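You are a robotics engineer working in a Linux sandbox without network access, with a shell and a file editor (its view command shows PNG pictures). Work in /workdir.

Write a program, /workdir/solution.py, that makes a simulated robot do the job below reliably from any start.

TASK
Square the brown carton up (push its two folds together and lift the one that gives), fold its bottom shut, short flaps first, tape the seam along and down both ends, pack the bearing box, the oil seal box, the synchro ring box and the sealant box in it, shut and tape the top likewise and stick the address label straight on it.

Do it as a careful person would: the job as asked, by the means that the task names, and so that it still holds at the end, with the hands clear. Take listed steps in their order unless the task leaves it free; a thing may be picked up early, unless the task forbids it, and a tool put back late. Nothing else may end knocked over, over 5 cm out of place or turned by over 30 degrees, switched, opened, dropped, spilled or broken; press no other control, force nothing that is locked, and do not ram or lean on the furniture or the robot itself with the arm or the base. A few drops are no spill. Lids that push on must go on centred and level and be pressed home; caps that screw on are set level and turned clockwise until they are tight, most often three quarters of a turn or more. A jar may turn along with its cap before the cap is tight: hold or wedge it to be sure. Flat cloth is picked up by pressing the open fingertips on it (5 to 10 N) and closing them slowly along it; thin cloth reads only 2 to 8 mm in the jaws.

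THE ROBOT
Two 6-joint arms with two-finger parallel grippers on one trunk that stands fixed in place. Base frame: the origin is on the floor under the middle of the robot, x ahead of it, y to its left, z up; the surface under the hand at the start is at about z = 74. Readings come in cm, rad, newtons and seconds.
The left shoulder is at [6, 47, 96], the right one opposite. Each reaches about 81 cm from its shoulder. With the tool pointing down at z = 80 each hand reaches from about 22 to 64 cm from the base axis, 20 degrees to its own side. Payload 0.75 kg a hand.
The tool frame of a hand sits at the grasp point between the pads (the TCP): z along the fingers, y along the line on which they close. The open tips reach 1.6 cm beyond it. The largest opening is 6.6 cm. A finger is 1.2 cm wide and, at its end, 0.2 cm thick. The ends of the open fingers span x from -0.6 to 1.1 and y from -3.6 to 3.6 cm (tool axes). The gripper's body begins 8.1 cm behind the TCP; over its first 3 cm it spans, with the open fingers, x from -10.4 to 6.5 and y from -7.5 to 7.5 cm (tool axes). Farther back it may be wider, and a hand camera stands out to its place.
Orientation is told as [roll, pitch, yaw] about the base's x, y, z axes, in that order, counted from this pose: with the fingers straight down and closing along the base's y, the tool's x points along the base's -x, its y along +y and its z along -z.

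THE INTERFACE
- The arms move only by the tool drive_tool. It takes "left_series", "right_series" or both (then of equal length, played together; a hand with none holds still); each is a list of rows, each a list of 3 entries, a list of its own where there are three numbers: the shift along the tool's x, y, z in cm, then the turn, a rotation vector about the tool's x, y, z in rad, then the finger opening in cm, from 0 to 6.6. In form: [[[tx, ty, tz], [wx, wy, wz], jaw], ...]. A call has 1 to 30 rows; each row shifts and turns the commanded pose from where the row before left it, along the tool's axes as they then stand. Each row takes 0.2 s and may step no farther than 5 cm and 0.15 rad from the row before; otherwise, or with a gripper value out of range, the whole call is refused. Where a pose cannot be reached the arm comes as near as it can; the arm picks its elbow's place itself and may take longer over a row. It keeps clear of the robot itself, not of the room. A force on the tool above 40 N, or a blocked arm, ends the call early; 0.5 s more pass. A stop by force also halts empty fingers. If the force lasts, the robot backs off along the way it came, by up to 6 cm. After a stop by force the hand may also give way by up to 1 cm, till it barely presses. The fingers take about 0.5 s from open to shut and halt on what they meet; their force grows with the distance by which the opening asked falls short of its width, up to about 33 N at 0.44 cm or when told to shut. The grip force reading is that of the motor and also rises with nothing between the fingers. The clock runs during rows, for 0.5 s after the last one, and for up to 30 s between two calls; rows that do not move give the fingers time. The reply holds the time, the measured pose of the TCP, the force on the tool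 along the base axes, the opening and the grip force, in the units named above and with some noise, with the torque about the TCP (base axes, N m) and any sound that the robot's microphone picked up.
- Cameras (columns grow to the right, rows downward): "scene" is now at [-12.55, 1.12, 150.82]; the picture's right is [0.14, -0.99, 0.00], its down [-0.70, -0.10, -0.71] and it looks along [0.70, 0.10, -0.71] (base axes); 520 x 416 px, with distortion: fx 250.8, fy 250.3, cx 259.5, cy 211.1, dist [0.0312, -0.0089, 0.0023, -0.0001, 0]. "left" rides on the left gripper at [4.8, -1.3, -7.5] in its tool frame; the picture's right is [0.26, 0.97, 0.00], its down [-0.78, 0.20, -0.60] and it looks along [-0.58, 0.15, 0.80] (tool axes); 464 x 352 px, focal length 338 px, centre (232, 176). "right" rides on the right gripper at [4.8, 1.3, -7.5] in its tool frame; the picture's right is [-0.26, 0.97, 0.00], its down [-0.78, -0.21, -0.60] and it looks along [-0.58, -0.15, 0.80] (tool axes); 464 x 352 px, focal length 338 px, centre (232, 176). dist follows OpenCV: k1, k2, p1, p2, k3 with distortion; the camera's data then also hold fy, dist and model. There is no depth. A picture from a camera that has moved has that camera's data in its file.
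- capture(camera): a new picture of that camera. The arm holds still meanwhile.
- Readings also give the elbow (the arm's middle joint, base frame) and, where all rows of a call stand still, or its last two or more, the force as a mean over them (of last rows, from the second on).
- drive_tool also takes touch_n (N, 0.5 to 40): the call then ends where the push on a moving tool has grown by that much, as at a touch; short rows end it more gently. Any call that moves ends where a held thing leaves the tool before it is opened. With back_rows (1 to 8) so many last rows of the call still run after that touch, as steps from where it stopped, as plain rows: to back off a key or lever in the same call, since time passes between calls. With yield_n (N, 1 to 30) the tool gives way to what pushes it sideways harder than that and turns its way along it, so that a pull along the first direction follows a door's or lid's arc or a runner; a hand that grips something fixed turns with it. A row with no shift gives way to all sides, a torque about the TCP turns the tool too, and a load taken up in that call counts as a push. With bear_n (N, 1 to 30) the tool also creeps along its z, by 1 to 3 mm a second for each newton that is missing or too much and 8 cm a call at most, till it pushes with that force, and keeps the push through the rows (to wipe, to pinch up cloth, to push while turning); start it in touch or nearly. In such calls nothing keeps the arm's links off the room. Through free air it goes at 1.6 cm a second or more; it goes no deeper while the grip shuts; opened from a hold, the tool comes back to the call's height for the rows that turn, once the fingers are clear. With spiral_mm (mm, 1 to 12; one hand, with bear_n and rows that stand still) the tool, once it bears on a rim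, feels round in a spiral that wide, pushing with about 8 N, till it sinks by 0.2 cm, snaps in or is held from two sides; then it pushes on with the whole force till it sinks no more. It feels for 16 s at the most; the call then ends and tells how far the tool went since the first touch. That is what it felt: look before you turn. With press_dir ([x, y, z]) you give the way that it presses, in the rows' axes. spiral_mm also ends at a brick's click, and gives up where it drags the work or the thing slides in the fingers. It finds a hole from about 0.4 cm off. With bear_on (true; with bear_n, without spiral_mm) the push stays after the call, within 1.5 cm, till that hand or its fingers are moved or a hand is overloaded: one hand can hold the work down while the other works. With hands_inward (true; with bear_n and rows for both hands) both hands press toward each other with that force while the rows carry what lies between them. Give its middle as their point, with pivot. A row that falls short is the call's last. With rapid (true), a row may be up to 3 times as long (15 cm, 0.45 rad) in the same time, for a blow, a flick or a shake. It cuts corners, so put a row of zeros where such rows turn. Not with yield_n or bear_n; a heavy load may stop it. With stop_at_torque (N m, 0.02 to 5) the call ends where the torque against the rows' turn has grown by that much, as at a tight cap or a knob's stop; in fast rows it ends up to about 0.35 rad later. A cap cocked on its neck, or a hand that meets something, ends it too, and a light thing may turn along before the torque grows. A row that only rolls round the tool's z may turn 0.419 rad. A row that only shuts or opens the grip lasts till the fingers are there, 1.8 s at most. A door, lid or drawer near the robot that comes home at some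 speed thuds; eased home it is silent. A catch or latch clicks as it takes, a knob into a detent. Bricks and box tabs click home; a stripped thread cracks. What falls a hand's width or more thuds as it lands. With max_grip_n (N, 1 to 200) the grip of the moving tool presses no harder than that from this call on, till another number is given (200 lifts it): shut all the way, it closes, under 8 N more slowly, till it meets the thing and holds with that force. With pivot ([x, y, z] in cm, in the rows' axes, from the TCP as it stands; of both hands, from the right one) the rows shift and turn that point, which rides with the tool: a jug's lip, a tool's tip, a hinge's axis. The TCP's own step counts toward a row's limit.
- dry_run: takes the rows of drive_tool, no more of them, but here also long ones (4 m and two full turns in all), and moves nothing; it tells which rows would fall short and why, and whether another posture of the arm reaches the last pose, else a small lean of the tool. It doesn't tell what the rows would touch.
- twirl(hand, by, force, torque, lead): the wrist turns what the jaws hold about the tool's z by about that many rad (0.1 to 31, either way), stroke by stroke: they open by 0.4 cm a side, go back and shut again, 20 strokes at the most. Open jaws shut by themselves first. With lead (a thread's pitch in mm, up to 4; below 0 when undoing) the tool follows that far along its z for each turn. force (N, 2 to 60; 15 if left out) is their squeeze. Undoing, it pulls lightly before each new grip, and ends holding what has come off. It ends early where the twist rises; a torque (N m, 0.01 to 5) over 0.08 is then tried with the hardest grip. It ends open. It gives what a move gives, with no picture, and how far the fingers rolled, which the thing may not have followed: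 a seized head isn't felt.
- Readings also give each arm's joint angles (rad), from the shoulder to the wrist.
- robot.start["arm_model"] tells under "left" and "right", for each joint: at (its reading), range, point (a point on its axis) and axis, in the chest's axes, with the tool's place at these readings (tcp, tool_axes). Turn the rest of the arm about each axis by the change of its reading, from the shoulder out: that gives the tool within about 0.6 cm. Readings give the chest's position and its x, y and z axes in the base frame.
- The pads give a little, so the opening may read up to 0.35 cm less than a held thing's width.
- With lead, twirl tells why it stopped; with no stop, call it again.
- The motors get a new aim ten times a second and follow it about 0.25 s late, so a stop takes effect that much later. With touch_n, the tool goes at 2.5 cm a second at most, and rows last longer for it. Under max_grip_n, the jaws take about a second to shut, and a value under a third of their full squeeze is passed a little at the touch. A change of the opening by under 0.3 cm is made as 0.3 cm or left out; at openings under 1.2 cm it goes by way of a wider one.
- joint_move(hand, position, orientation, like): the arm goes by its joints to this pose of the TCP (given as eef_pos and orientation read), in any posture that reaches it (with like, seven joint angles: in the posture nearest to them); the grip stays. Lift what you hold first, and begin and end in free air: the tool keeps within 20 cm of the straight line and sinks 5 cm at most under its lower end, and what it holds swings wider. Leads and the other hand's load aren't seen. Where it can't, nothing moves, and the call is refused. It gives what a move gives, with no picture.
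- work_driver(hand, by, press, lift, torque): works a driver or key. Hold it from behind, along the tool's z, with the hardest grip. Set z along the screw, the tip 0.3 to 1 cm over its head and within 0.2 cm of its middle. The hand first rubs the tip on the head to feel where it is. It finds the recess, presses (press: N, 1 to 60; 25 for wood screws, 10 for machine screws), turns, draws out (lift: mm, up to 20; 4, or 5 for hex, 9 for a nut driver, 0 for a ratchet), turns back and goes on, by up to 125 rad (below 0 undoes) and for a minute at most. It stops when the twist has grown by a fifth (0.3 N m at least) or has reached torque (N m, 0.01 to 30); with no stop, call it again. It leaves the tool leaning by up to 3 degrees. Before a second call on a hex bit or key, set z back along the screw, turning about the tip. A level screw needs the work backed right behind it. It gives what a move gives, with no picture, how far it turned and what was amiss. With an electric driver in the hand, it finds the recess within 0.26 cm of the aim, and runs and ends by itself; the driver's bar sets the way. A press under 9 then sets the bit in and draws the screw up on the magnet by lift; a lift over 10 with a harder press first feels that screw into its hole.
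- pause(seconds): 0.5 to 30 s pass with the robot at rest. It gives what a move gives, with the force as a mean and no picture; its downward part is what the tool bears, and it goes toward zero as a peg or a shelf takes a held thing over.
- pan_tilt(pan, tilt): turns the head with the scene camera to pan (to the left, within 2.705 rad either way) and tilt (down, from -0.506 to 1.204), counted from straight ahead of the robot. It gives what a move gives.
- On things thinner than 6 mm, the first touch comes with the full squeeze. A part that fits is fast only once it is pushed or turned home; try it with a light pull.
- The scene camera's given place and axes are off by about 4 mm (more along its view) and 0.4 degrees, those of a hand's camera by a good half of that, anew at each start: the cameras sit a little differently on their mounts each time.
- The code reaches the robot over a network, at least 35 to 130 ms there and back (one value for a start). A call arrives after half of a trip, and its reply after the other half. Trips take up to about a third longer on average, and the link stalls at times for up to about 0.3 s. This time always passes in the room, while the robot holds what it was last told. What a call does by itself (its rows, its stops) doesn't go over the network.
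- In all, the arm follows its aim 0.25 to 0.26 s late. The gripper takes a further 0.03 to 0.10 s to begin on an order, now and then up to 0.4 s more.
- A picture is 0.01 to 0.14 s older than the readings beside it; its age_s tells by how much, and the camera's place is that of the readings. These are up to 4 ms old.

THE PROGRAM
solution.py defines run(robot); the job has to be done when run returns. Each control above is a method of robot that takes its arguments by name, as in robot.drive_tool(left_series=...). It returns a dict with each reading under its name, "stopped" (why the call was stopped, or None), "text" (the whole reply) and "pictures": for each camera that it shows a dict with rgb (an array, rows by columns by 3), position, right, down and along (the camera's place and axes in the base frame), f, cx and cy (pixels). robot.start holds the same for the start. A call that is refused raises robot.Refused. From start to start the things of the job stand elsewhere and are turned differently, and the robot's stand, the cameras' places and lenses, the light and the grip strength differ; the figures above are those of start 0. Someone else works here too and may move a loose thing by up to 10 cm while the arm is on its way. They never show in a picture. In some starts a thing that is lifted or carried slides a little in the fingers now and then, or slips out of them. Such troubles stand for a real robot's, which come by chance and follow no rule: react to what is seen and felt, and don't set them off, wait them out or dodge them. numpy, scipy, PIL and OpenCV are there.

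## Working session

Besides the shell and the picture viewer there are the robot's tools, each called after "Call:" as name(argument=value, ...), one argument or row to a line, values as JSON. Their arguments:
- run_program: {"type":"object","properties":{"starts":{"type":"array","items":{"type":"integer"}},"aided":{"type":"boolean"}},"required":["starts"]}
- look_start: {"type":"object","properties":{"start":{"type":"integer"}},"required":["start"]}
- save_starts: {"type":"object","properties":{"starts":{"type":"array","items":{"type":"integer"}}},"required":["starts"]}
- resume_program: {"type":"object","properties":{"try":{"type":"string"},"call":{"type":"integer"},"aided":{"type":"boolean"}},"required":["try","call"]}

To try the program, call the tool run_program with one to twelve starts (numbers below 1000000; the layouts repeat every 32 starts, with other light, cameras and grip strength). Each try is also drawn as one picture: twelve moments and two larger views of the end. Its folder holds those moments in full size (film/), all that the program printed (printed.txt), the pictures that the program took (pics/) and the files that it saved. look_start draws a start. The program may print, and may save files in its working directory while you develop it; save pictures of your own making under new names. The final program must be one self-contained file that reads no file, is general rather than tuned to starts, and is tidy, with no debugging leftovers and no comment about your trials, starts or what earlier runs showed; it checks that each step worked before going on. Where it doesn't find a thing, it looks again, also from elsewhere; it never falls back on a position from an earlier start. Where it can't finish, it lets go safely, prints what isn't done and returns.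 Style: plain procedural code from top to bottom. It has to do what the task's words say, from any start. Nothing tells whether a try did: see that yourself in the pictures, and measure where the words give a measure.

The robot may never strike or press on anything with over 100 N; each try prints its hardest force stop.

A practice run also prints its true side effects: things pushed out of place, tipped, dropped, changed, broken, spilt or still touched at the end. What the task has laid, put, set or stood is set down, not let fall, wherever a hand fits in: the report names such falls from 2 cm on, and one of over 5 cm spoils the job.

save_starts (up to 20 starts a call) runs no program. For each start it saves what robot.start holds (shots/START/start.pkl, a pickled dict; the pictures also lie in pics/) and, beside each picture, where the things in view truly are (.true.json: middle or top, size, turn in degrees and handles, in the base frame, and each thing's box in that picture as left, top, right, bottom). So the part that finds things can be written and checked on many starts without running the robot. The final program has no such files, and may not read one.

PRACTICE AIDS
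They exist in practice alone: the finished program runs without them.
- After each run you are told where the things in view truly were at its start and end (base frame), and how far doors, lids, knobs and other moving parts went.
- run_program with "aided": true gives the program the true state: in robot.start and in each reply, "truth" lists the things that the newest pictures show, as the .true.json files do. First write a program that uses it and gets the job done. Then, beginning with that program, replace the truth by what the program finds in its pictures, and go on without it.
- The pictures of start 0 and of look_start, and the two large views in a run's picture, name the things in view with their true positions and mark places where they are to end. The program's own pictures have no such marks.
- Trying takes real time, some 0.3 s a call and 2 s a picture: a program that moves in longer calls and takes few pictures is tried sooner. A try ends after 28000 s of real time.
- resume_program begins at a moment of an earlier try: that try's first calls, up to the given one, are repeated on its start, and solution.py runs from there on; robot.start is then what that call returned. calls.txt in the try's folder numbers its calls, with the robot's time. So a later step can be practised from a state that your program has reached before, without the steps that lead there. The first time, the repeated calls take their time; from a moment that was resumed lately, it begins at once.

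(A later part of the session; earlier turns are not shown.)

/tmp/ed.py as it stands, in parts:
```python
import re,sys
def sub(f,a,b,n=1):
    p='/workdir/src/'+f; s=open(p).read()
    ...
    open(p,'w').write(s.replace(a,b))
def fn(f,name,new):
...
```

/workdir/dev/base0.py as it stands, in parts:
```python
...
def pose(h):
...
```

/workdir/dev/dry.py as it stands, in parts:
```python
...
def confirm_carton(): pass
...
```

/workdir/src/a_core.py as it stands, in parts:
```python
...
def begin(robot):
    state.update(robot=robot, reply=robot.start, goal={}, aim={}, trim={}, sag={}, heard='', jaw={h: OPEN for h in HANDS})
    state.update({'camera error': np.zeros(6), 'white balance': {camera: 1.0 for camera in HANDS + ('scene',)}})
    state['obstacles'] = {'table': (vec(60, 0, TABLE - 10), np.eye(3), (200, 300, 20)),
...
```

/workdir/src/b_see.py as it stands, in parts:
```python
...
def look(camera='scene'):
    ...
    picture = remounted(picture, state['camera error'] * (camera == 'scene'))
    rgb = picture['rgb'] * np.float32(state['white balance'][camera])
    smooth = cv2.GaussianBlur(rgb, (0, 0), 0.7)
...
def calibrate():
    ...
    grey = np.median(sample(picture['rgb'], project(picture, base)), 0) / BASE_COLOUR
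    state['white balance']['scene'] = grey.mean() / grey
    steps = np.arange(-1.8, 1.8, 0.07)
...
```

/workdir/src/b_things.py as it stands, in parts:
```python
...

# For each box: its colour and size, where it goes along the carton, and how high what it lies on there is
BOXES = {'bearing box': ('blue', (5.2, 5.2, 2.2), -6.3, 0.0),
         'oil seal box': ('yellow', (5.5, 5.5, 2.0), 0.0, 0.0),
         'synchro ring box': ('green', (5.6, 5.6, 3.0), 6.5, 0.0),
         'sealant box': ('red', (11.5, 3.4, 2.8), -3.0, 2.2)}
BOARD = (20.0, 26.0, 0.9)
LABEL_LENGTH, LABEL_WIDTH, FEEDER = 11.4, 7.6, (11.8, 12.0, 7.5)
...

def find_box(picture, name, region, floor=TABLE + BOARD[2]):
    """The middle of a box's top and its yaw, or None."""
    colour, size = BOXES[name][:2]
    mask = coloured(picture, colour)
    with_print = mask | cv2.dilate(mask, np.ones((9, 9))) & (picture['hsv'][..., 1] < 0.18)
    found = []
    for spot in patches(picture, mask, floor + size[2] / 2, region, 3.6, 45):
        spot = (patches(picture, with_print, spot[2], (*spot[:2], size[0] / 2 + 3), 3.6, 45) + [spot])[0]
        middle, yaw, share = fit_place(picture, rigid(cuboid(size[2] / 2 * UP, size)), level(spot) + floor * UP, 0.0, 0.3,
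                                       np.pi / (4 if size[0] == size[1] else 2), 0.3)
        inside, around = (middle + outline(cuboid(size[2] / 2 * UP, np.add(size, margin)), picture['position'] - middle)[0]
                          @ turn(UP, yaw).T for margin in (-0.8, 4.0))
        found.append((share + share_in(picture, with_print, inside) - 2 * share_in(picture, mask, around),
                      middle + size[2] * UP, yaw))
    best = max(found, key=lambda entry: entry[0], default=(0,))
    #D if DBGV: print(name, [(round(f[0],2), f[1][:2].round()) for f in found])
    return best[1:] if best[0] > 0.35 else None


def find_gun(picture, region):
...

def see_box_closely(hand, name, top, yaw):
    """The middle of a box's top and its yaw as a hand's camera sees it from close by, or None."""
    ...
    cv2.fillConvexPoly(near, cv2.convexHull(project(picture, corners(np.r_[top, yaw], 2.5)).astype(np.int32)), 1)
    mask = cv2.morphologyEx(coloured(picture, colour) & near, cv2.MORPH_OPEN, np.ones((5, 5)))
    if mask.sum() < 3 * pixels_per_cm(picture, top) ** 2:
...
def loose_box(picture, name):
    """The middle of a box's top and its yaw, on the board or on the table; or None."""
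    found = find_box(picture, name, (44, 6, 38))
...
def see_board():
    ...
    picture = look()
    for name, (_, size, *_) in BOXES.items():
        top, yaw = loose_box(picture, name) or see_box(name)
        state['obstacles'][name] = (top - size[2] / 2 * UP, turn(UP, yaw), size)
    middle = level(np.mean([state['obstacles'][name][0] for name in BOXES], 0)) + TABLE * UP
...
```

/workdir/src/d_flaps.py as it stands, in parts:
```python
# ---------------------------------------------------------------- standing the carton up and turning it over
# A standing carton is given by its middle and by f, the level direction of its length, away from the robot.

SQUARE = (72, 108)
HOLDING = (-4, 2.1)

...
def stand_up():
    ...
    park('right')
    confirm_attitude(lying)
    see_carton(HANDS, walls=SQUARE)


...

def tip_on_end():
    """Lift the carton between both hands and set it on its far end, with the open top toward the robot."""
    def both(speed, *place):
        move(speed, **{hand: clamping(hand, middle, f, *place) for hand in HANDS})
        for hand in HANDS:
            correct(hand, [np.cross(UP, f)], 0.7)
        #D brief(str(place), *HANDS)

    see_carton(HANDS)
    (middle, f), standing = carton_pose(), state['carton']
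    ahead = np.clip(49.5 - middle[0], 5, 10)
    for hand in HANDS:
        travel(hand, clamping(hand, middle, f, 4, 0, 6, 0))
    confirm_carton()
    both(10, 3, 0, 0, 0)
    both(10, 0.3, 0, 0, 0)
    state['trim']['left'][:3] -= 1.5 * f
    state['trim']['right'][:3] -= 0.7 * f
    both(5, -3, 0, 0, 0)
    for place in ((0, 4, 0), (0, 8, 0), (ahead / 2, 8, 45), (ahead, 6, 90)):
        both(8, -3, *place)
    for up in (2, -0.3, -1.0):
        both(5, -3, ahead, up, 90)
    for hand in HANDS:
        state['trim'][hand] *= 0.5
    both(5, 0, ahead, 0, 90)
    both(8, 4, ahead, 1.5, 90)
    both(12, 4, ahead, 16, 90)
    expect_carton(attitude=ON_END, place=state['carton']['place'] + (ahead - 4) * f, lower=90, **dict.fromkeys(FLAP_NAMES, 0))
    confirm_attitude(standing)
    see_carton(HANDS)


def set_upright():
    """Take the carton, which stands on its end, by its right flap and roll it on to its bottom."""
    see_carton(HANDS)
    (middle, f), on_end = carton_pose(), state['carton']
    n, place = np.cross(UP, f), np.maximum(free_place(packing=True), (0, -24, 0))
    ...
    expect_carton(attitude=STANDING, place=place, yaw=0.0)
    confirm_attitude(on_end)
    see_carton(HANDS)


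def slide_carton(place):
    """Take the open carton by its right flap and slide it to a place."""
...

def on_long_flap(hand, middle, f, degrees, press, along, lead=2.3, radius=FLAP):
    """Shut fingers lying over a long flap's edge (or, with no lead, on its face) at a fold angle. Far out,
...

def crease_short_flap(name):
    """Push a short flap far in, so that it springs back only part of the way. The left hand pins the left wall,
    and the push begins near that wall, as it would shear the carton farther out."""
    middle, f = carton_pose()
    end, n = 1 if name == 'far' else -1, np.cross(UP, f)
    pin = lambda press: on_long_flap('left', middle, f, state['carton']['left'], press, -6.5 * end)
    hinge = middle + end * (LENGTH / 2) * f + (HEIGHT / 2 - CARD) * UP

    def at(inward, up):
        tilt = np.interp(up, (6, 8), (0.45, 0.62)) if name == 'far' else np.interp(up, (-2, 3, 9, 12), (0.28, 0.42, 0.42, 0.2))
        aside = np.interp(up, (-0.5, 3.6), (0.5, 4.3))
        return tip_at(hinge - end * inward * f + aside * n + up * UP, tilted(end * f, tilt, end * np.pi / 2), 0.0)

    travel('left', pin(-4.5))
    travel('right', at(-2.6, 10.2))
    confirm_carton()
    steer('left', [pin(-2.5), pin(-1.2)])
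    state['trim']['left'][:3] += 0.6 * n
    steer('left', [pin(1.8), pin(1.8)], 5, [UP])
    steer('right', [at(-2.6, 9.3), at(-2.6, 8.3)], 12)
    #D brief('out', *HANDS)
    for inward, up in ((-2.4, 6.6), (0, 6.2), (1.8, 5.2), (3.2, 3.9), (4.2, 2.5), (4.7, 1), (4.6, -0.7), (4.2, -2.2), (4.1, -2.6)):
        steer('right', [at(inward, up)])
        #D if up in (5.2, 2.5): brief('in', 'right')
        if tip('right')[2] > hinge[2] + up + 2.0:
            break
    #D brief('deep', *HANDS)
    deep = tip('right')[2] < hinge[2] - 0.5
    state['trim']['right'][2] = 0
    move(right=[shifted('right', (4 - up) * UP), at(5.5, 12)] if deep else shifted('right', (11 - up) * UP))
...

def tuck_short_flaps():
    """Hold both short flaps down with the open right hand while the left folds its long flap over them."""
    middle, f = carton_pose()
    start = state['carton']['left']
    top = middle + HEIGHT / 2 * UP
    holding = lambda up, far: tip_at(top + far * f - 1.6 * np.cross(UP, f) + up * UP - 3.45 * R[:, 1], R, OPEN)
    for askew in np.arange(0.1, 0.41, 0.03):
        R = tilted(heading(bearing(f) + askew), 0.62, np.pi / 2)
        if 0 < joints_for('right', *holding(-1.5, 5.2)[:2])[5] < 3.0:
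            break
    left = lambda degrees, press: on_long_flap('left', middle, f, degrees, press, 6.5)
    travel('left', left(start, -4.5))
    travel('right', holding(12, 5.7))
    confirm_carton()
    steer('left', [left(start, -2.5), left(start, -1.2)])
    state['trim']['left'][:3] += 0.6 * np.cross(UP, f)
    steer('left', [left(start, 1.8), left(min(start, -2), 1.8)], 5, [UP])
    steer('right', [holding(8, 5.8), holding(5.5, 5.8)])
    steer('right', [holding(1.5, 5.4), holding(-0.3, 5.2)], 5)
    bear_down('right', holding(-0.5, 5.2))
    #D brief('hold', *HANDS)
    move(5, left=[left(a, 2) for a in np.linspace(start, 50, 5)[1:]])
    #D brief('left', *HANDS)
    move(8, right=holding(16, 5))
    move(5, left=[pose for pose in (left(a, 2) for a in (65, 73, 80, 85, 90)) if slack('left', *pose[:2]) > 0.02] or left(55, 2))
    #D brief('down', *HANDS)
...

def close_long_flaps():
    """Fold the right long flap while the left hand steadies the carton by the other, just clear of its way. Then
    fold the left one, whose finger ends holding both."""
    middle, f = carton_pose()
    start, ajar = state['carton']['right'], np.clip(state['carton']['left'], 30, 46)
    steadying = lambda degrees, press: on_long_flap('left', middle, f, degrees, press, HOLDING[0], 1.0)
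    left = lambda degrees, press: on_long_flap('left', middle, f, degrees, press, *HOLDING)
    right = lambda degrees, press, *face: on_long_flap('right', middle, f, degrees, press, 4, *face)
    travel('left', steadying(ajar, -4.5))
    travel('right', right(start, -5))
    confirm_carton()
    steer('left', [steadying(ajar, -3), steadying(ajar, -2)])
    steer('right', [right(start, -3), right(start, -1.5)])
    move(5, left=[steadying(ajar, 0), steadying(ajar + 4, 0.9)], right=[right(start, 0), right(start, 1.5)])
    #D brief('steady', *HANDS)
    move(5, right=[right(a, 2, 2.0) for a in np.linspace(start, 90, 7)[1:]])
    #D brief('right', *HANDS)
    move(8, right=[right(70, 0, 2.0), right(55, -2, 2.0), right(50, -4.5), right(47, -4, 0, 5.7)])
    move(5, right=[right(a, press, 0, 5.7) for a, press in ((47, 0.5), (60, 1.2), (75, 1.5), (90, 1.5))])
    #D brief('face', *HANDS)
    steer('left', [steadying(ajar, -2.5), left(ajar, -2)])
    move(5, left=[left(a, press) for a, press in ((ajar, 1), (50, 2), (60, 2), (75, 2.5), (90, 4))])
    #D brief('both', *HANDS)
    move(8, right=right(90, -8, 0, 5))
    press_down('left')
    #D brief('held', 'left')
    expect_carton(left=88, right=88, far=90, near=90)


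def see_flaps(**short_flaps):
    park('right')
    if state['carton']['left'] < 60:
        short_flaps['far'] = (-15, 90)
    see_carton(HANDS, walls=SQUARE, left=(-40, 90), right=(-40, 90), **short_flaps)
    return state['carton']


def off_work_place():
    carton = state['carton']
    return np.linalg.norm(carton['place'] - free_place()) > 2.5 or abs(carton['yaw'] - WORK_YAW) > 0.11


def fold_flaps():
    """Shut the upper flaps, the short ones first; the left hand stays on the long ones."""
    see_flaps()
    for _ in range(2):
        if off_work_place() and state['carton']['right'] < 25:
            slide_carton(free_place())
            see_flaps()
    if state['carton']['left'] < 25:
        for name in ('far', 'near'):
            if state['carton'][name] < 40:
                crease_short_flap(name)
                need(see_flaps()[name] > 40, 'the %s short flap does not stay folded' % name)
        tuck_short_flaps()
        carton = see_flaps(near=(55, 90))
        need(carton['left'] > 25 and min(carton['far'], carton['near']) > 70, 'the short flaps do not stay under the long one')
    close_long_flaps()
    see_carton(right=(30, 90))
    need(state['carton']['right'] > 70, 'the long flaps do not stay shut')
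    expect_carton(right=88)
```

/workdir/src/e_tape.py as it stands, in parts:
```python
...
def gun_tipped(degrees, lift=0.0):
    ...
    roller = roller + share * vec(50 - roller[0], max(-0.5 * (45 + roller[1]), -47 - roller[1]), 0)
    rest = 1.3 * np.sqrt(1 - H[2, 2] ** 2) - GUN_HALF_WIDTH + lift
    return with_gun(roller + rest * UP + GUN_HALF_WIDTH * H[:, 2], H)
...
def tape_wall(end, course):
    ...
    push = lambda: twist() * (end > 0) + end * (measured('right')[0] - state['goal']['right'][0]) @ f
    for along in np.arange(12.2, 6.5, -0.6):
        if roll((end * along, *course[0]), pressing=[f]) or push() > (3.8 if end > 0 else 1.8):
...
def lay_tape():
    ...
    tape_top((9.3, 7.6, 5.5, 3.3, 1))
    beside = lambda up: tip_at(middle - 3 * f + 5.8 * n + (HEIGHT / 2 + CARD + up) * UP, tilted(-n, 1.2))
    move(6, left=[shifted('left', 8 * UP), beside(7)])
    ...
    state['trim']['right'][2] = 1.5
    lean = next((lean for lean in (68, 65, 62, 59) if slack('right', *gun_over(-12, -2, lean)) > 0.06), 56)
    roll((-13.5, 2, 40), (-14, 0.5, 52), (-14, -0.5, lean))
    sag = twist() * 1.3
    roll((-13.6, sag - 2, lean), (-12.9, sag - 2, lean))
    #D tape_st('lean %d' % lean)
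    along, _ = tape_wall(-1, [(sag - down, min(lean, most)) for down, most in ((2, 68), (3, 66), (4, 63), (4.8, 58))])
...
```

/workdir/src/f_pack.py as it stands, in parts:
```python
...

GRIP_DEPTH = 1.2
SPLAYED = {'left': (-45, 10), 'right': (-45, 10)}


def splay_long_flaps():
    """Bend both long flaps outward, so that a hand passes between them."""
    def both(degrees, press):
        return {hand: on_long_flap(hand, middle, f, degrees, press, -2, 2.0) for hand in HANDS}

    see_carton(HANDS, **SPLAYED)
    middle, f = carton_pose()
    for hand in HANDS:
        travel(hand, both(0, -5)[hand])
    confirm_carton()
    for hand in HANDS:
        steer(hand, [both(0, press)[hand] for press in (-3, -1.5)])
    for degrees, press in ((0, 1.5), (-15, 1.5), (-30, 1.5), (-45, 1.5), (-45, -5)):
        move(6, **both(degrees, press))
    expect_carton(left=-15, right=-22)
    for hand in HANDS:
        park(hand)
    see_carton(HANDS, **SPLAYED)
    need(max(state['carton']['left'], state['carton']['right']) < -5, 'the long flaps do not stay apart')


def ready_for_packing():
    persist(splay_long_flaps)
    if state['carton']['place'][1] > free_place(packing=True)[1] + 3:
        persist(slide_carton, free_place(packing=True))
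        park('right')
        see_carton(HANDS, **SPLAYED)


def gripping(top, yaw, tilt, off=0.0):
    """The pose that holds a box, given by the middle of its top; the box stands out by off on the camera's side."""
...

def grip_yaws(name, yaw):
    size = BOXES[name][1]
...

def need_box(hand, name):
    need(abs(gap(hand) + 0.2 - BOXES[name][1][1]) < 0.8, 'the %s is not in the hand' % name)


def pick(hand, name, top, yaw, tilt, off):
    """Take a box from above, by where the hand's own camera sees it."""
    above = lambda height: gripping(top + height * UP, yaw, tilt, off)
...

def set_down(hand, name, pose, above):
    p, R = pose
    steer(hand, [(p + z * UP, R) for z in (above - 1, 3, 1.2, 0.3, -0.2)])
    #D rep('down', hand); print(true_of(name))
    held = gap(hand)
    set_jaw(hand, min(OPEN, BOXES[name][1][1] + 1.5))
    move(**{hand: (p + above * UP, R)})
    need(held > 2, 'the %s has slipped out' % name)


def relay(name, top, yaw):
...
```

```bash
cd /workdir; cp -r src /tmp/src_092; cat > /tmp/edit.py <<'EOF'
exec(open('/workdir/dev/ed.py').read())
# 1
sub('e_tape', "1.3 * np.sqrt(1 - H[2, 2] ** 2)", "1.3 * np.hypot(*H[:2, 2])")

# flaps
sub('d_flaps', "HOLDING = (-4, 2.1)", "HOLDING = (-4, 1.1)\nUNFOLDED = {name: (-9, 9) for name in FLAP_NAMES}")
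sub('d_flaps', "# A standing carton is given by its middle and by f, the level direction of its length, away from the robot.\n",
 "# A standing carton is given by its middle and by f, the level direction of its length, away from the robot.\n"
 "# state['folds'] has, for each upper flap, the range of angles in which it can stand after what was done to it.\n")
sub('d_flaps', """    confirm_attitude(lying)
""", """    confirm_attitude(lying)
    state['folds'] = dict(UNFOLDED)
""")
sub('d_flaps', """    confirm_attitude(on_end)
""", """    confirm_attitude(on_end)
    state['folds'] = dict(UNFOLDED)
""")
fn('d_flaps', 'tip_on_end', '''
def tip_on_end():
    """Lift the carton between both hands and set it on its far end, with the open top toward the robot."""
    def both(speed, out, *place):
        trims = dict(state['trim'])
        for share in (1.0, 0.85, 0.7):
            if not move(speed, **{hand: clamping(hand, middle, f, max(out, share * out), *place) for hand in HANDS}):
                break
            state['trim'].update(trims)
        for hand in HANDS:
            correct(hand, [np.cross(UP, f)], 0.7)
        #D brief(str((out,) + place), *HANDS)

    see_carton(HANDS)
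    (middle, f), standing = carton_pose(), state['carton']
    ahead = np.clip(49.5 - middle[0], 5, 10)
    for hand in HANDS:
        travel(hand, clamping(hand, middle, f, 4, 0, 6, 0))
    confirm_carton()
    both(10, 3, 0, 0, 0)
    both(10, 0.3, 0, 0, 0)
    state['trim']['left'][:3] -= 1.5 * f
    state['trim']['right'][:3] -= 0.7 * f
    both(5, -3, 0, 0, 0)
    for place in ((0, 4, 0), (0, 8, 0), (ahead / 2, 8, 45), (ahead, 6, 90)):
        both(8, -3, *place)
    for up in (2, -0.3, -1.0):
        both(5, -3, ahead, up, 90)
    for hand in HANDS:
        state['trim'][hand] *= 0.5
    both(5, 0, ahead, 0, 90)
    both(8, 4, ahead, 1.5, 90)
    both(12, 4, ahead, 16, 90)
    expect_carton(attitude=ON_END, place=state['carton']['place'] + (ahead - 4) * f, lower=90, **dict.fromkeys(FLAP_NAMES, 0))
    confirm_attitude(standing)
    see_carton(HANDS)
''')
fn('d_flaps', 'slide_carton', '''
def slide_carton(place, fold):
    """Take the open carton by its right flap and slide it to a place, leaving that flap at a fold angle."""
    def holding(middle, f, degrees):
        R = turn(f, -np.radians(degrees)) @ tilted(f, 0.0)
        return middle - (WIDTH + CARD) / 2 * np.cross(UP, f) + HEIGHT / 2 * UP - (FLAP - 3.0) * R[:, 2], R

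    middle, f = carton_pose()
    p, R = holding(middle, f, state['carton']['right'])
    pinch_flap((p, R), -8 * R[:, 2], OPEN)
    p, R = holding(level(place) + middle[2] * UP, heading(WORK_YAW), fold)
    steer('right', [(p, R)] * 2, 6)
    set_jaw('right', 5.0)
    move(right=shifted('right', -8 * R[:, 2]))
    expect_carton(place=place, yaw=WORK_YAW, right=fold)
''')
fn('d_flaps', 'on_long_flap', '''
def on_long_flap(hand, middle, f, degrees, press, along, lead=2.3, radius=FLAP, tilt=None):
    """Shut fingers lying over a long flap's edge (or, with no lead, on its face) at a fold angle. They lie the
    flatter, the more the flap leans out. Far out, the left ones lie askew for reach."""
    out, angle = SIDE[hand] * np.cross(UP, f), np.radians(degrees)
    tilt = tilt or np.interp(degrees, (-20, 0, 45, 90), (1.42, 1.25, 1.12, 1.04))
    R = tilted(-out, tilt) @ turn((1, 0, 0), -0.2 * (hand == 'left' and along > 0))
    edge = (middle + along * f + (WIDTH / 2 - radius * np.sin(angle) + CARD * np.cos(angle)) * out
            + (HEIGHT / 2 + radius * np.cos(angle) + CARD * np.sin(angle) - press) * UP)
    return tip_at(edge + lead * (R[:, 2] - 0.3 * R[:, 0]) - 0.6 * R[:, 0], R, 0.0)


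def pin_left_wall(along, right_pose):
    """Bring the right hand to a pose, and press the left on the left flap's edge, with that flap leaning out a little.
    Returns the flap's angle."""
    start = state['carton']['left']
    lean = np.clip(start, -14, -4)
    pin = lambda degrees, press: on_long_flap('left', *carton_pose(), degrees, press, along)
    travel('left', pin(start, -4.5))
    travel('right', right_pose)
    confirm_carton()
    steer('left', [pin(start, -2.5), pin(start, -1.2)])
    state['trim']['left'][:3] += 0.3 * np.cross(UP, carton_pose()[1])
    steer('left', [pin(start, 0.8), pin(lean, 1.8), pin(lean, 1.8)], 5, [UP])
    return lean
''')
fn('d_flaps', 'crease_short_flap', '''
def crease_short_flap(name):
    """Push a short flap far in, so that it springs back only part of the way. The left hand pins the left wall,
    and the push begins near that wall, as it would shear the carton farther out."""
    middle, f = carton_pose()
    end, n = 1 if name == 'far' else -1, np.cross(UP, f)
    hinge = middle + end * (LENGTH / 2) * f + (HEIGHT / 2 - CARD) * UP

    def at(inward, up):
        tilt = np.interp(up, (6, 8), (0.45, 0.62)) if name == 'far' else np.interp(up, (-2, 3, 9, 12), (0.28, 0.42, 0.42, 0.2))
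        aside = np.interp(up, (-0.5, 3.6), (0.5, 4.3))
        return tip_at(hinge - end * inward * f + aside * n + up * UP, tilted(end * f, tilt, end * np.pi / 2), 0.0)

    pin_left_wall(-6.5 * end, at(-2.6, 10.2))
    steer('right', [at(-2.6, 9.3), at(-2.6, 8.3)], 12)
    #D brief('out', *HANDS)
    for inward, up in ((-2.4, 6.6), (0, 6.2), (1.8, 5.2), (3.2, 3.9), (4.2, 2.5), (4.7, 1), (4.6, -0.7), (4.2, -2.2), (4.1, -2.6)):
        steer('right', [at(inward, up)])
        if tip('right')[2] > hinge[2] + up + 2.0:
            break
    #D brief('deep', *HANDS)
    deep = tip('right')[2] < hinge[2] - 0.5
    state['trim']['right'][2] = 0
    move(right=[shifted('right', (4 - up) * UP), at(5.5, 12)] if deep else shifted('right', (11 - up) * UP))
    move(left=shifted('left', 6.5 * UP))
    state['folds'][name] = (48, 78) if deep else (-15, 36)
    need(deep, 'the %s short flap does not go in' % name)
    expect_carton(**{name: 60})
''')
fn('d_flaps', 'tuck_short_flaps', '''
def tuck_short_flaps():
    """Hold both short flaps down with the open right hand while the left folds its long flap over them."""
    middle, f = carton_pose()
    top = middle + HEIGHT / 2 * UP
    holding = lambda up, far: tip_at(top + far * f - 1.6 * np.cross(UP, f) + up * UP - 3.45 * R[:, 1], R, OPEN)
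    for askew in np.arange(0.1, 0.41, 0.03):
        R = tilted(heading(bearing(f) + askew), 0.62, np.pi / 2)
        if 0 < joints_for('right', *holding(-1.5, 5.2)[:2])[5] < 3.0:
            break
    left = lambda degrees, press: on_long_flap('left', middle, f, degrees, press, 6.5)
    lean = pin_left_wall(6.5, holding(12, 5.7))
    steer('right', [holding(8, 5.8), holding(5.5, 5.8)])
    steer('right', [holding(1.5, 5.4), holding(-0.3, 5.2)], 5)
    bear_down('right', holding(-0.5, 5.2))
    #D brief('hold', *HANDS)
    move(5, left=[left(a, 2) for a in np.linspace(lean, 50, 6)[1:]])
    #D brief('left', *HANDS)
    move(8, right=holding(16, 5))
    move(5, left=[pose for pose in (left(a, 2) for a in (65, 73, 80, 85, 90)) if slack('left', *pose[:2]) > 0.02] or left(55, 2))
    #D brief('down', *HANDS)
    move(8, left=[left(70, 0), left(55, -2), left(45, -5)])
    state['folds'].update(left=(-15, 57), far=(48, 90), near=(48, 90))
    expect_carton(left=42, far=87, near=84)
''')
fn('d_flaps', 'close_long_flaps', '''
def close_long_flaps():
    """Fold the right long flap while the left hand steadies the carton by the other, just clear of its way. Then
    fold the left one, whose finger ends holding both."""
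    start, ajar = state['carton']['right'], np.clip(state['carton']['left'], 30, 46)
    left = lambda degrees, press: on_long_flap('left', *carton_pose(), degrees, press, *HOLDING)
    edge = lambda degrees, press: on_long_flap('right', *carton_pose(), degrees, press, 4, np.interp(degrees, (0, 45), (2.0, 1.2)))
    face = lambda degrees, press: on_long_flap('right', *carton_pose(), degrees, press, 4, 0, 5.6)
    travel('left', left(ajar, -4.5))
    travel('right', edge(start, -5))
    confirm_carton()
    steer('left', [left(ajar, -3), left(ajar, -2)])
    steer('right', [edge(start, -3), edge(start, -1.5)])
    state['folds'].update(left=(27, 90), right=(-30, 90))
    move(5, left=[left(ajar, 0), left(ajar + 2, 0.5)], right=[edge(start, 0), edge(start + 4, 1.1)])
    #D brief('steady', *HANDS)
    for angles in np.linspace(start, 90, 7)[1:].reshape(3, 2):
        move(5, right=[edge(a, 1.5) for a in angles])
        correct('right', [UP], 0.6)
    #D brief('right', *HANDS)
    need(not move(8, right=[edge(70, 0), edge(55, -2), edge(50, -4.5), face(47, -4.5)]), 'the right hand is caught')
    correct('right')
    expect_carton(right=45, left=ajar + 4)
    see_carton(right=(-30, 60))
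    need(state['carton']['right'] > 20, 'the right long flap does not fold')
    move(5, right=[face(47, -2), face(47, 0.5), face(60, 1.2), face(75, 1.4), face(90, 1.4)])
    #D brief('face', *HANDS)
    steer('left', [left(ajar, -2.5), left(ajar, -2)])
    expect_carton(right=88, left=ajar)
    see_carton()
    steer('left', [left(ajar, -1.2)])
    for places in (((ajar, 0.8), (52, 1.5)), ((62, 2), (74, 2.2)), ((82, 2.6), (90, 3.2))):
        move(5, left=[left(*place) for place in places])
        correct('left', [UP], 0.6)
    #D brief('both', *HANDS)
    move(8, right=face(90, -8))
    press_down('left')
    #D brief('held', 'left')
    expect_carton(left=88, right=88, far=90, near=90)
''')
fn('d_flaps', 'see_flaps', '''
def see_flaps():
    for hand in HANDS:
        park(hand)
    see_carton(HANDS, walls=SQUARE, **state['folds'])
''')
fn('d_flaps', 'off_work_place', '''
def bring_to_work_place():
    """While its right flap stands, slide the carton to the work place by it, and bend it upright."""
    for _ in range(2):
        carton = state['carton']
        off = carton['place'] - free_place()
        astray = np.linalg.norm(off) > 2.5 or off[0] > 1.5 or abs(carton['yaw'] - WORK_YAW) > 0.13
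        if carton['right'] < -8 or astray and carton['right'] < 25:
            slide_carton(free_place(), 3.0 * (carton['right'] < -8))
            see_flaps()
''')
fn('d_flaps', 'fold_flaps', '''
def fold_flaps():
    """Shut the upper flaps, the short ones first; the left hand stays on the long ones."""
    see_flaps()
    if state['carton']['left'] < 25:
        bring_to_work_place()
        for name in ('far', 'near'):
            if state['carton'][name] < 40:
                crease_short_flap(name)
                see_flaps()
        tuck_short_flaps()
        see_flaps()
        need(state['carton']['left'] > 25, 'the short flaps do not stay under the long one')
    bring_to_work_place()
    close_long_flaps()
    see_carton(right=(30, 90))
    need(state['carton']['right'] > 70, 'the long flaps do not stay shut')
    expect_carton(right=88)
''')

# splay
sub('f_pack', "SPLAYED = {'left': (-45, 10), 'right': (-45, 10)}\n", "")
fn('f_pack', 'splay_long_flaps', '''
def splay_long_flaps():
    """Bend both long flaps outward at once, so that a hand passes between them. The right fingers hook theirs from
    above; the left ones, which have farther to reach, lie flatter and bear on the edge."""
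    def on_flap(hand, share, above=0.0):
        tilt, press = (1.05, 1.5) if hand == 'left' else (0.45, 0.3)
        start = state['carton'][hand] + 9 * (hand == 'right')
        return on_long_flap(hand, *carton_pose(), start + share * (-44 - start), -above or press, -2, 2.0, FLAP, tilt)

    state['folds'].update(left=(-42, 9), right=(-42, 9))
    see_flaps()
    for hand in HANDS:
        travel(hand, on_flap(hand, 0, 5.5))
    confirm_carton()
    for hand in HANDS:
        steer(hand, [on_flap(hand, 0, above) for above in (3.5, 2)])
    for share in (0, 0.3, 0.55, 0.8, 1):
        move(6, **{hand: on_flap(hand, share) for hand in HANDS})
        for hand in HANDS:
            correct(hand, [UP], 0.5)
        #D brief('splay', *HANDS)
    for share, above in ((0.6, 1), (0.5, 6)):
        move(6, **{hand: on_flap(hand, share, above) for hand in HANDS})
    expect_carton(left=-20, right=-22)
    see_flaps()
    need(max(state['carton']['left'], state['carton']['right']) < -10, 'the long flaps do not stay apart')
''')
fn('f_pack', 'ready_for_packing', '''
def ready_for_packing():
    persist(splay_long_flaps)
    if state['carton']['place'][1] > free_place(packing=True)[1] + 3:
        persist(slide_carton, free_place(packing=True), state['carton']['right'])
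        see_flaps()
''')

# near wall
sub('e_tape', "tilted(-n, 1.2))", "tilted(-n, 0.95))")
sub('e_tape', """    lean = next((lean for lean in (68, 65, 62, 59) if slack('right', *gun_over(-12, -2, lean)) > 0.06), 56)
    roll((-13.5, 2, 40), (-14, 0.5, 52), (-14, -0.5, lean))
    sag = twist() * 1.3
    roll((-13.6, sag - 2, lean), (-12.9, sag - 2, lean))
""", """    lean = next((lean for lean in (68, 65, 62, 59) if comfort('right', [gun_over(s, -2, lean) for s in (-15, -13.5, -12)]) > 0.06), 56)
    roll((-13.8, 2.2, 40), (-15.2, 1.2, 52), (-15.2, 0, lean))
    watch_gun()
    sag = twist() * 1.3
    roll((-15, sag - 2, lean), (-14, sag - 2, lean))
""")
sub('e_tape', "    for along in np.arange(12.2, 6.5, -0.6):", "    for along in np.arange(12.2 if end > 0 else 13.4, 6.5, -0.6):")
EOF
python3 /tmp/edit.py; grep -n "SPLAYED\|off_work_place" src/*.py; cat dev/vis.py
```

```text
WITH_D=globals().get("WITH_D");exec(open("/workdir/dev/lib.py").read())
import json,time,sys
sys.path.insert(0,'/workdir/dev'); from layouts import things, flatpose
class Still:
    def __init__(s,pics): s.pics=pics
    def capture(s,camera): return {'pictures':s.pics}
    def pan_tilt(s,**k): return state['reply']
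def shot(s):
    d=pickle.load(open('/workdir/shots/%d/start.pkl'%s,'rb')); r=Still(d['pictures']); r.start=d; begin(r); return things(s)
LOGS={}
def frames(run):
    """(number, camera, truth) for every capture of a run; sets the state up for look()"""
    d=glob.glob('/workdir/runs/%s*'%run)[0]; D=pickle.load(open(d+'/log.pkl','rb')); reply=None
    files=sorted(f for f in glob.glob(d+'/pics/*.png') if '/000_' not in f); caps=[c for c in D['calls'] if c[1]=='capture']
    k=0
    for n,name,aim,args,out,*_ in D["calls"]:
        if 'left_eef_pos' in out: reply=out
        if name=='capture':
            f=files[k]; k+=1; assert args['camera'] in f,(f,n)
            if reply is None: continue
            pic=json.load(open(f[:-3]+'json')); pic={a:np.array(b) if isinstance(b,list) else b for a,b in pic.items()}; pic['rgb']=cv2.imread(f)[...,::-1].copy()
            r=Still({args['camera']:pic}); r.start=reply; begin(r)
            if n in D['log']: state.update({a:b for a,b in D['log'][n].items() if a not in('reply',)})
            yield n,args['camera'],{t['name'].replace('brown carton ',''):t for t in out.get('truth',[])}
def draw(pic,pts,centre,h=60,size=400,text=''):
    u,v=project(pic,centre).astype(int); im=np.pad(pic['rgb'],((300,300),(300,300),(0,0)))[v+300-h:v+300+h,u+300-h:u+300+h]
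    im=cv2.resize(im,(size,size),interpolation=cv2.INTER_CUBIC); k=size/2/h
    for p in (project(pic,pts).reshape(-1,2)-(u-h,v-h)+.5)*k: cv2.circle(im,(int(p[0]),int(p[1])),1,(0,255,255),-1)
    cv2.putText(im,text,(3,14),0,.45,(255,0,255),1); return im
def sheet(ims,cols=4,out='/workdir/pics/a.png'):
    ims=list(ims)+[ims[0]*0]*(-len(ims)%cols)
    cv2.imwrite(out,np.vstack([np.hstack(ims[i:i+cols]) for i in range(0,len(ims),cols)])[...,::-1])
```

```bash
cd /workdir; cat > /tmp/edit.py <<'EOF'
exec(open('/workdir/dev/ed.py').read())
sub('b_things', """# For each box: its colour and size, where it goes along the carton, and how high what it lies on there is
BOXES = {'bearing box': ('blue', (5.2, 5.2, 2.2), -6.3, 0.0),
         'oil seal box': ('yellow', (5.5, 5.5, 2.0), 0.0, 0.0),
         'synchro ring box': ('green', (5.6, 5.6, 3.0), 6.5, 0.0),
         'sealant box': ('red', (11.5, 3.4, 2.8), -3.0, 2.2)}
""", """# Each box's colour and size. A box that has been found is given by the middle of its top, its yaw, and its size
# as it lies; one that has slipped out of a hand, as state['fallen'] tells, may stand on its edge.
BOXES = {'bearing box': ('blue', (5.2, 5.2, 2.2)),
         'oil seal box': ('yellow', (5.5, 5.5, 2.0)),
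         'synchro ring box': ('green', (5.6, 5.6, 3.0)),
         'sealant box': ('red', (11.5, 3.4, 2.8))}
""")
fn('b_things', 'find_box', '''
def find_box(picture, name, region, floor=TABLE + BOARD[2]):
    colour, (length, width, height) = BOXES[name]
    mask = coloured(picture, colour)
    with_print = mask | cv2.dilate(mask, np.ones((9, 9))) & (picture['hsv'][..., 1] < 0.18)
    found = []
    for size in [(length, width, height)] + [(length, height, width)] * (name in state['fallen']):
        for spot in patches(picture, mask, floor + size[2] / 2, region, 3.6, 45):
            spot = (patches(picture, with_print, spot[2], (*spot[:2], size[0] / 2 + 4), 3.6, 45) + [spot])[0]
            middle, yaw, share = fit_place(picture, rigid(cuboid(size[2] / 2 * UP, size)), level(spot) + floor * UP, 0.0, 0.3,
                                           np.pi / (4 if size[0] == size[1] else 2), 0.3)
            inside, around = (middle + outline(cuboid(size[2] / 2 * UP, np.add(size, margin)), picture['position'] - middle)[0]
                              @ turn(UP, yaw).T for margin in (-0.8, 4.0))
            found.append((share + share_in(picture, with_print, inside) - 2 * share_in(picture, mask, around),
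                          middle + size[2] * UP, yaw, size))
    best = max(found, key=lambda entry: entry[0], default=(0,))
    #D if DBGV: print(name, [(round(f[0],2), f[1][:2].round(), f[3][2]) for f in found])
    return best[1:] if best[0] > 0.35 else None
''')
sub('b_things', "def see_box_closely(hand, name, top, yaw):", "def see_box_closely(hand, name, top, yaw, size):")
sub('b_things', """    colour, size = BOXES[name][:2]
    body =""", """    body =""")
sub('b_things', "coloured(picture, colour) & near", "coloured(picture, BOXES[name][0]) & near")
sub('b_things', '''"""The middle of a box's top and its yaw, on the board or on the table; or None."""''', '''"""A box on the board or on the table, or None."""''')
sub('b_things', """    for name, (_, size, *_) in BOXES.items():
        top, yaw = loose_box(picture, name) or see_box(name)
""", """    for name in BOXES:
        top, yaw, size = loose_box(picture, name) or see_box(name)
""")
sub('a_core', "state.update({'camera error': np.zeros(6), 'white balance': {camera: 1.0 for camera in HANDS + ('scene',)}})",
    "state.update({'camera error': np.zeros(6), 'white balance': 1.0, 'fallen': set(), 'packed': {}})")
sub('b_see', "np.float32(state['white balance'][camera])", "np.float32(state['white balance'] if camera == 'scene' else 1)")
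sub('b_see', "state['white balance']['scene'] =", "state['white balance'] =")
sub('f_pack', "GRIP_DEPTH = 1.2\n", "# Three boxes go on the carton's floor, so far along it, and the long one on top of the first two\nSLOTS, UPPER_SLOT = (-6.3, 0.0, 6.5), -3.0\n")
fn('f_pack', 'gripping', '''
def gripping(top, yaw, size, tilt, off=0.0):
    """The pose that holds a box, given by the middle of its top; the box stands out by off on the camera's side."""
    return tip_at(top - off * heading(yaw) - min(size[2] - 0.75, 2.2) * UP, tilted(heading(yaw), tilt, np.pi))
''')
fn('f_pack', 'grip_yaws', '''
def grip_yaws(yaw, size):
    return yaw + np.arange(0, 2 * np.pi, np.pi / 2 if size[0] == size[1] else np.pi)
''')
fn('f_pack', 'need_box', '''
def need_box(hand, name):
    if gap(hand) < 1.2:
        state['fallen'].add(name)
        raise Again('the %s is not in the hand' % name)
''')
fn('f_pack', 'pick', '''
def pick(hand, name, top, yaw, size, tilt, off):
    """Take a box from above, by where the hand's own camera sees it."""
    above = lambda height: gripping(top + height * UP, yaw, size, tilt, off)
    depth = top[2] - above(0)[0][2] + TCP_TO_TIP
    travel(hand, above(depth + 6) + (OPEN,))
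    steer(hand, [above(depth + 3.3), above(depth + 2.8)], 6)
    seen = see_box_closely(hand, name, top, yaw, size)
    #D print('pick', name, hand, 'top', top, 'close', seen and (seen[0] - top, np.degrees(seen[1] - yaw).round()), 'true', true_of(name)); mark()
    need(seen is not None and np.linalg.norm(seen[0] - top) < 3, 'the %s has been moved' % name)
    top, yaw = level(seen[0]) + top[2] * UP, seen[1]
    steer(hand, [above(depth + height) for height in (1.8, 1.3, 1.0, 0.8, -0.5)] + [above(0)], 6)
    set_jaw(hand, 0)
    #D print('gap', gap(hand), true_of(name))
    if abs(gap(hand) + 0.2 - size[1]) > 0.9:
        state['fallen'].add(name)
        raise Again('the fingers have not closed on the sides of the %s' % name)
    move(**{hand: shifted(hand, 7 * UP)})
    need_box(hand, name)
''')
fn('f_pack', 'set_down', '''
def set_down(hand, name, pose, above):
    p, R = pose
    for z in (above - 1, 3, 1.2, 0.3, -0.2):
        need_box(hand, name)
        steer(hand, [(p + z * UP, R)])
    #D print('down', true_of(name))
    set_jaw(hand, min(OPEN, gap(hand) + 1.7))
    move(**{hand: (p + above * UP, R)})
''')
fn('f_pack', 'relay', '''
def relay(name, top, yaw, size):
    """Bring a box within the right hand's reach."""
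    spot = relay_spot() + size[2] * UP
    _, at_pick, at_spot, tilt = max(
        (min(ease('left', gripping(top, a, size, tilt)), ease('left', gripping(spot, b, size, tilt))) - 0.1 * abs(tilt), a, b, tilt)
        for tilt in (0, 0.15, -0.15, 0.3, -0.3, 0.45, -0.45) for a in grip_yaws(yaw, size) for b in np.arange(0, 6.2, np.pi / 4))
    #D print('relay', spot, round(_, 2), tilt)
    pick('left', name, top, at_pick, size, tilt, 0.0)
    travel('left', gripping(spot + 7 * UP, at_spot, size, tilt))
    set_down('left', name, gripping(spot, at_spot, size, tilt), 7)
    park('left')
''')
fn('f_pack', 'pack', '''
def slot_for(size):
    """Where a box goes along the carton, and how high what it lies on there is. A box on its edge goes where none
    comes on top."""
    if size[0] > 2 * size[1]:
        return UPPER_SLOT, max(state['packed'].get(slot, 2.0) for slot in SLOTS[:2])
    free = [slot for slot in SLOTS if slot not in state['packed']]
    return free[-1 if size[2] > size[1] else 0], 0.0


def pack(name):
    if loose_box(look(), name) is None and in_carton(name):
        state['packed'][slot_for(BOXES[name][1])[0]] = BOXES[name][1][2]
        return
    for relayed in (False, True):
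        top, yaw, size = see_box(name)
        along, rest = slot_for(size)
        off, lean = (1.2, 0.12) if abs(along) > 5 else (0.0, 0.0)
        ease_there, at_pick, tilt = max((ease('right', gripping(top, a, size, t, off)) - 0.2 * abs(t - lean), a, t)
                                        for t in lean + vec(0, -0.12, 0.12) for a in grip_yaws(yaw, size))
        #D print(name, top, size, 'right ease %.2f' % ease_there)
        if ease_there > 0.03 or relayed:
            break
        park('right')
        relay(name, top, yaw, size)
    pick('right', name, top, at_pick, size, tilt, off)
    for _ in range(2):
        see_carton()
        middle, f = carton_pose()
        place = level(middle) + along * f + (TABLE + 2 * CARD + rest + size[2]) * UP
        pose = gripping(place, bearing(f if along > 0 else -f), size, lean, off)
        above = TABLE + 21 + size[2] - place[2]
        if np.linalg.norm(measured('right')[0] - pose[0] - above * UP) > 3:
            travel('right', (pose[0] + above * UP, pose[1]))
    set_down('right', name, pose, above)
    need(in_carton(name), 'the %s is not in the carton' % name)
    state['packed'][along] = size[2]
''')
EOF
python3 /tmp/edit.py; cat dev/lib.py; F="MARK 7" dev/o.sh 92 23 | cut -c1-170 | tail -32
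```

```text
import glob,re
for f in sorted(glob.glob('/workdir/src/*.py')): exec(compile(re.sub(r'(?m)^( *)#D ',r'\1',open(f).read()) if globals().get('WITH_D') else open(f).read(),f,'exec'))
MARK 9 packing the synchro ring box call 579 t 760 cpu 48
synchro ring box [38.49 15 77.9] right ease -0.35
relay [32 -12.5 77] 0.12 -0.45
pick synchro ring box left top [38.49 15 77.9] close (array([-0.23, -0.28, -0.16]), -1.0) true ([38.4, 14.9, 76.4], 114.0, 0)
#592 around l tip [38.5 14.5 76.8] miss [0.2 -0.2 0.1] [-0 -0 -0] trim [0.2 -0.2 0.4] F [1 -0 2] gap 6.58 q [-0.8 0.9 1.1 0.1 1.5 -2.9]
gap 5.54 ([38.3, 14.9, 76.4], 114.0, 0)
#601 down l tip [32 -12.5 76.2] miss [0 -0 0.6] [-0 -0 -0] trim [-0.1 -0.3 0.1] F [-5 12 9] gap 5.54 q [-1.2 1 1 0.3 0.8 -0.6]
([32.5, -12.2, 75.6], -45.0, 2)
synchro ring box [32.49 -12.17 77] right ease 0.25
pick synchro ring box right top [32.49 -12.17 77] close (array([-0.04, -0.02, -0.07]), -2.0) true ([32.5, -12.3, 75.5], -45.0, 0)
#616 around r tip [33.3 -11.5 75.8] miss [-0 -0.1 0] [0 0 0] trim [0.2 0.2 0.2] F [-0 1 4] gap 6.6 q [0.9 0.7 1.5 0 1 0.1]
gap 5.54 ([32.5, -12.3, 75.5], -45.0, 0)
#619 SAW [38.6 -30.4] yaw 3 0.44 | c [38.8 -30.8 79.3] yaw 3 th 90 bB90 fB90 fT-22 rB90
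#620 STOP joint_move stopped (right hand): the held thing left the tool; the commanded pose is now the measured one
#620 ['heard: thud']
#624 SAW [38.6 -30.4] yaw 3 0.43 | c [38.8 -30.8 79.3] yaw 3 th 90 bB90 fB90 fT-22 rB90
Once more, as the synchro ring box is not in the hand
synchro ring box [24.24 -9.19 77] right ease 0.23
pick synchro ring box right top [24.24 -9.19 77] close (array([1.92, -1.08, 0.44]), 5.0) true ([25.1, -9.8, 76.8], -159.0, 90)
#641 around r tip [27.5 -10.5 75.9] miss [0.1 0 0.1] [0 -0 -0] trim [0.1 0.1 0.1] F [1 2 3] gap 6.6 q [1 0.6 1.8 -0 0.8 1.3]
gap 3.08 ([24.6, -10.5, 76.8], -42.0, 90)
Once more, as the synchro ring box is not in the hand
synchro ring box [24.95 -10.77 77] right ease 0.20
pick synchro ring box right top [24.95 -10.77 77] close (array([0.69, -0.54, -0.07]), -19.0) true ([24.7, -10.4, 76.8], 180.0, 90)
#661 around r tip [27 -11.3 75.9] miss [0.1 -0 0.1] [0 -0 -0] trim [0 0.3 0.3] F [0 -0 3] gap 6.58 q [0.9 0.6 1.7 0.2 1 0.8]
gap 3.1 ([24.5, -10.9, 76.8], -8.0, 90)
Once more, as the synchro ring box is not in the hand
synchro ring box [24.09 -11.39 77] right ease 0.13
pick synchro ring box right top [24.09 -11.39 77] close (array([0.06, -0.66, 2.63]), -29.0) true ([24.5, -10.9, 76.8], 175.0, 90)
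#682 around r tip [25.5 -12.2 76] miss [0.1 0.1 0.2] [0 -0 -0] trim [-0.1 0.3 0.2] F [2 -0 3] gap 6.6 q [0.9 0.5 1.8 0.3 0.9 1]
gap 3.01 ([24.1, -11.8, 76.8], -123.0, 90)
Stopped, as the synchro ring box is not in the hand 
```

```bash
cd /workdir; cat > /tmp/edit.py <<'EOF'
exec(open('/workdir/dev/ed.py').read())
fn('f_pack', 'need_box', '''
def need_box(name, held):
    if not held:
        state['fallen'].add(name)
        raise Again('the %s is not well in the hand' % name)
''')
sub('f_pack', """    if abs(gap(hand) + 0.2 - size[1]) > 0.9:
        state['fallen'].add(name)
        raise Again('the fingers have not closed on the sides of the %s' % name)
    move(**{hand: shifted(hand, 7 * UP)})
    need_box(hand, name)
""", """    need_box(name, abs(gap(hand) + 0.1 - size[1]) < 0.8)
    move(**{hand: shifted(hand, 7 * UP)})
    need_box(name, gap(hand) > 1.2)
""")
fn('f_pack', 'set_down', '''
def set_down(hand, name, pose, above):
    p, R = pose
    need_box(name, gap(hand) > 1.2)
    for z in (above - 1, 3, 1.2, 0.3, -0.2):
        if gap(hand) > 1.2:
            steer(hand, [(p + z * UP, R)])
    #D print('down', true_of(name))
    held = gap(hand)
    set_jaw(hand, min(OPEN, held + 1.7))
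    move(**{hand: (p + above * UP, R)})
    need_box(name, held > 1.2)
''')
EOF
python3 /tmp/edit.py; cat > /tmp/t1.py <<'EOF'
WITH_D=True
exec(open('/workdir/dev/vis.py').read())
DBGV=True
for n,cam,T in frames('092_start23'):
    state['white balance']=state['white balance']['scene'] if isinstance(state['white balance'],dict) else state['white balance']
    if n>570 and cam=='scene' and (n<583 or 600<n<606 or n>624):
        state['fallen']={'synchro ring box'}
        t=T.get('synchro ring box'); b=loose_box(look(),'synchro ring box')
        print(n,b and (b[0].round(1),np.degrees(b[1]).round(),b[2]),t and (t['centre'],t['yaw'],t.get('tilt')))
EOF
python3 /tmp/t1.py
```

```text
synchro ring box [(1.37, array([39., 15.]), 3.0), (1.46, array([38., 15.]), 5.6)]
571 (array([37.6, 14.7, 80.5]), -65.0, (5.6, 3.0, 5.6)) ([38.4, 14.9, 76.4], 114.0, 0)
synchro ring box [(1.38, array([39., 15.]), 3.0), (1.46, array([38., 15.]), 5.6)]
580 (array([37.6, 14.7, 80.5]), -65.0, (5.6, 3.0, 5.6)) ([38.4, 14.9, 76.4], 114.0, 0)
synchro ring box [(1.39, array([38., 15.]), 3.0), (1.46, array([38., 15.]), 5.6)]
581 (array([37.6, 14.7, 80.5]), -65.0, (5.6, 3.0, 5.6)) ([38.4, 14.9, 76.4], 114.0, 0)
synchro ring box [(1.41, array([ 32., -12.]), 3.0), (0.95, array([ 32., -13.]), 5.6)]
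synchro ring box [(1.41, array([ 32., -12.]), 3.0), (0.95, array([ 32., -13.]), 5.6)]
605 (array([ 32.5, -12.2,  77. ]), -45.0, (5.6, 5.6, 3.0)) ([32.5, -12.3, 75.5], -45.0, 0)
synchro ring box [(0.62, array([24., -9.]), 3.0), (1.39, array([ 24., -10.]), 5.6)]
synchro ring box [(0.63, array([24., -9.]), 3.0), (1.39, array([ 24., -10.]), 5.6)]
628 (array([24.5, -9.7, 79.6]), 6.0, (5.6, 3.0, 5.6)) ([25.1, -9.8, 76.8], -159.0, 90)
synchro ring box [(0.62, array([24., -9.]), 3.0), (1.4, array([ 24., -10.]), 5.6)]
synchro ring box [(0.63, array([24., -9.]), 3.0), (1.41, array([ 24., -10.]), 5.6)]
629 (array([24.4, -9.7, 79.6]), 4.0, (5.6, 3.0, 5.6)) ([25.1, -9.8, 76.8], -159.0, 90)
synchro ring box [(0.54, array([24., -9.]), 3.0), (1.44, array([ 24., -10.]), 5.6)]
synchro ring box [(0.54, array([ 25., -10.]), 3.0), (1.44, array([ 24., -10.]), 5.6)]
649 (array([ 24.2, -10.2,  79.6]), -4.0, (5.6, 3.0, 5.6)) ([24.7, -10.4, 76.8], 180.0, 90)
synchro ring box [(0.52, array([ 25., -11.]), 3.0), (1.5, array([ 24., -10.]), 5.6)]
synchro ring box [(0.52, array([ 25., -11.]), 3.0), (1.51, array([ 24., -10.]), 5.6)]
650 (array([ 24.3, -10.2,  79.6]), -4.0, (5.6, 3.0, 5.6)) ([24.7, -10.4, 76.8], 180.0, 90)
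synchro ring box [(0.63, array([ 24., -11.]), 3.0), (1.54, array([ 24., -11.]), 5.6)]
synchro ring box [(0.63, array([ 24., -11.]), 3.0), (1.56, array([ 24., -11.]), 5.6)]
670 (array([ 24.2, -10.7,  79.6]), -12.0, (5.6, 3.0, 5.6)) ([24.5, -10.9, 76.8], 175.0, 90)
synchro ring box [(0.61, array([ 24., -11.]), 3.0), (1.47, array([ 24., -11.]), 5.6)]
synchro ring box [(0.61, array([ 25., -12.]), 3.0), (1.53, array([ 24., -11.]), 5.6)]
671 (array([ 24.2, -10.7,  79.6]), -12.0, (5.6, 3.0, 5.6)) ([24.5, -10.9, 76.8], 175.0, 90)
```

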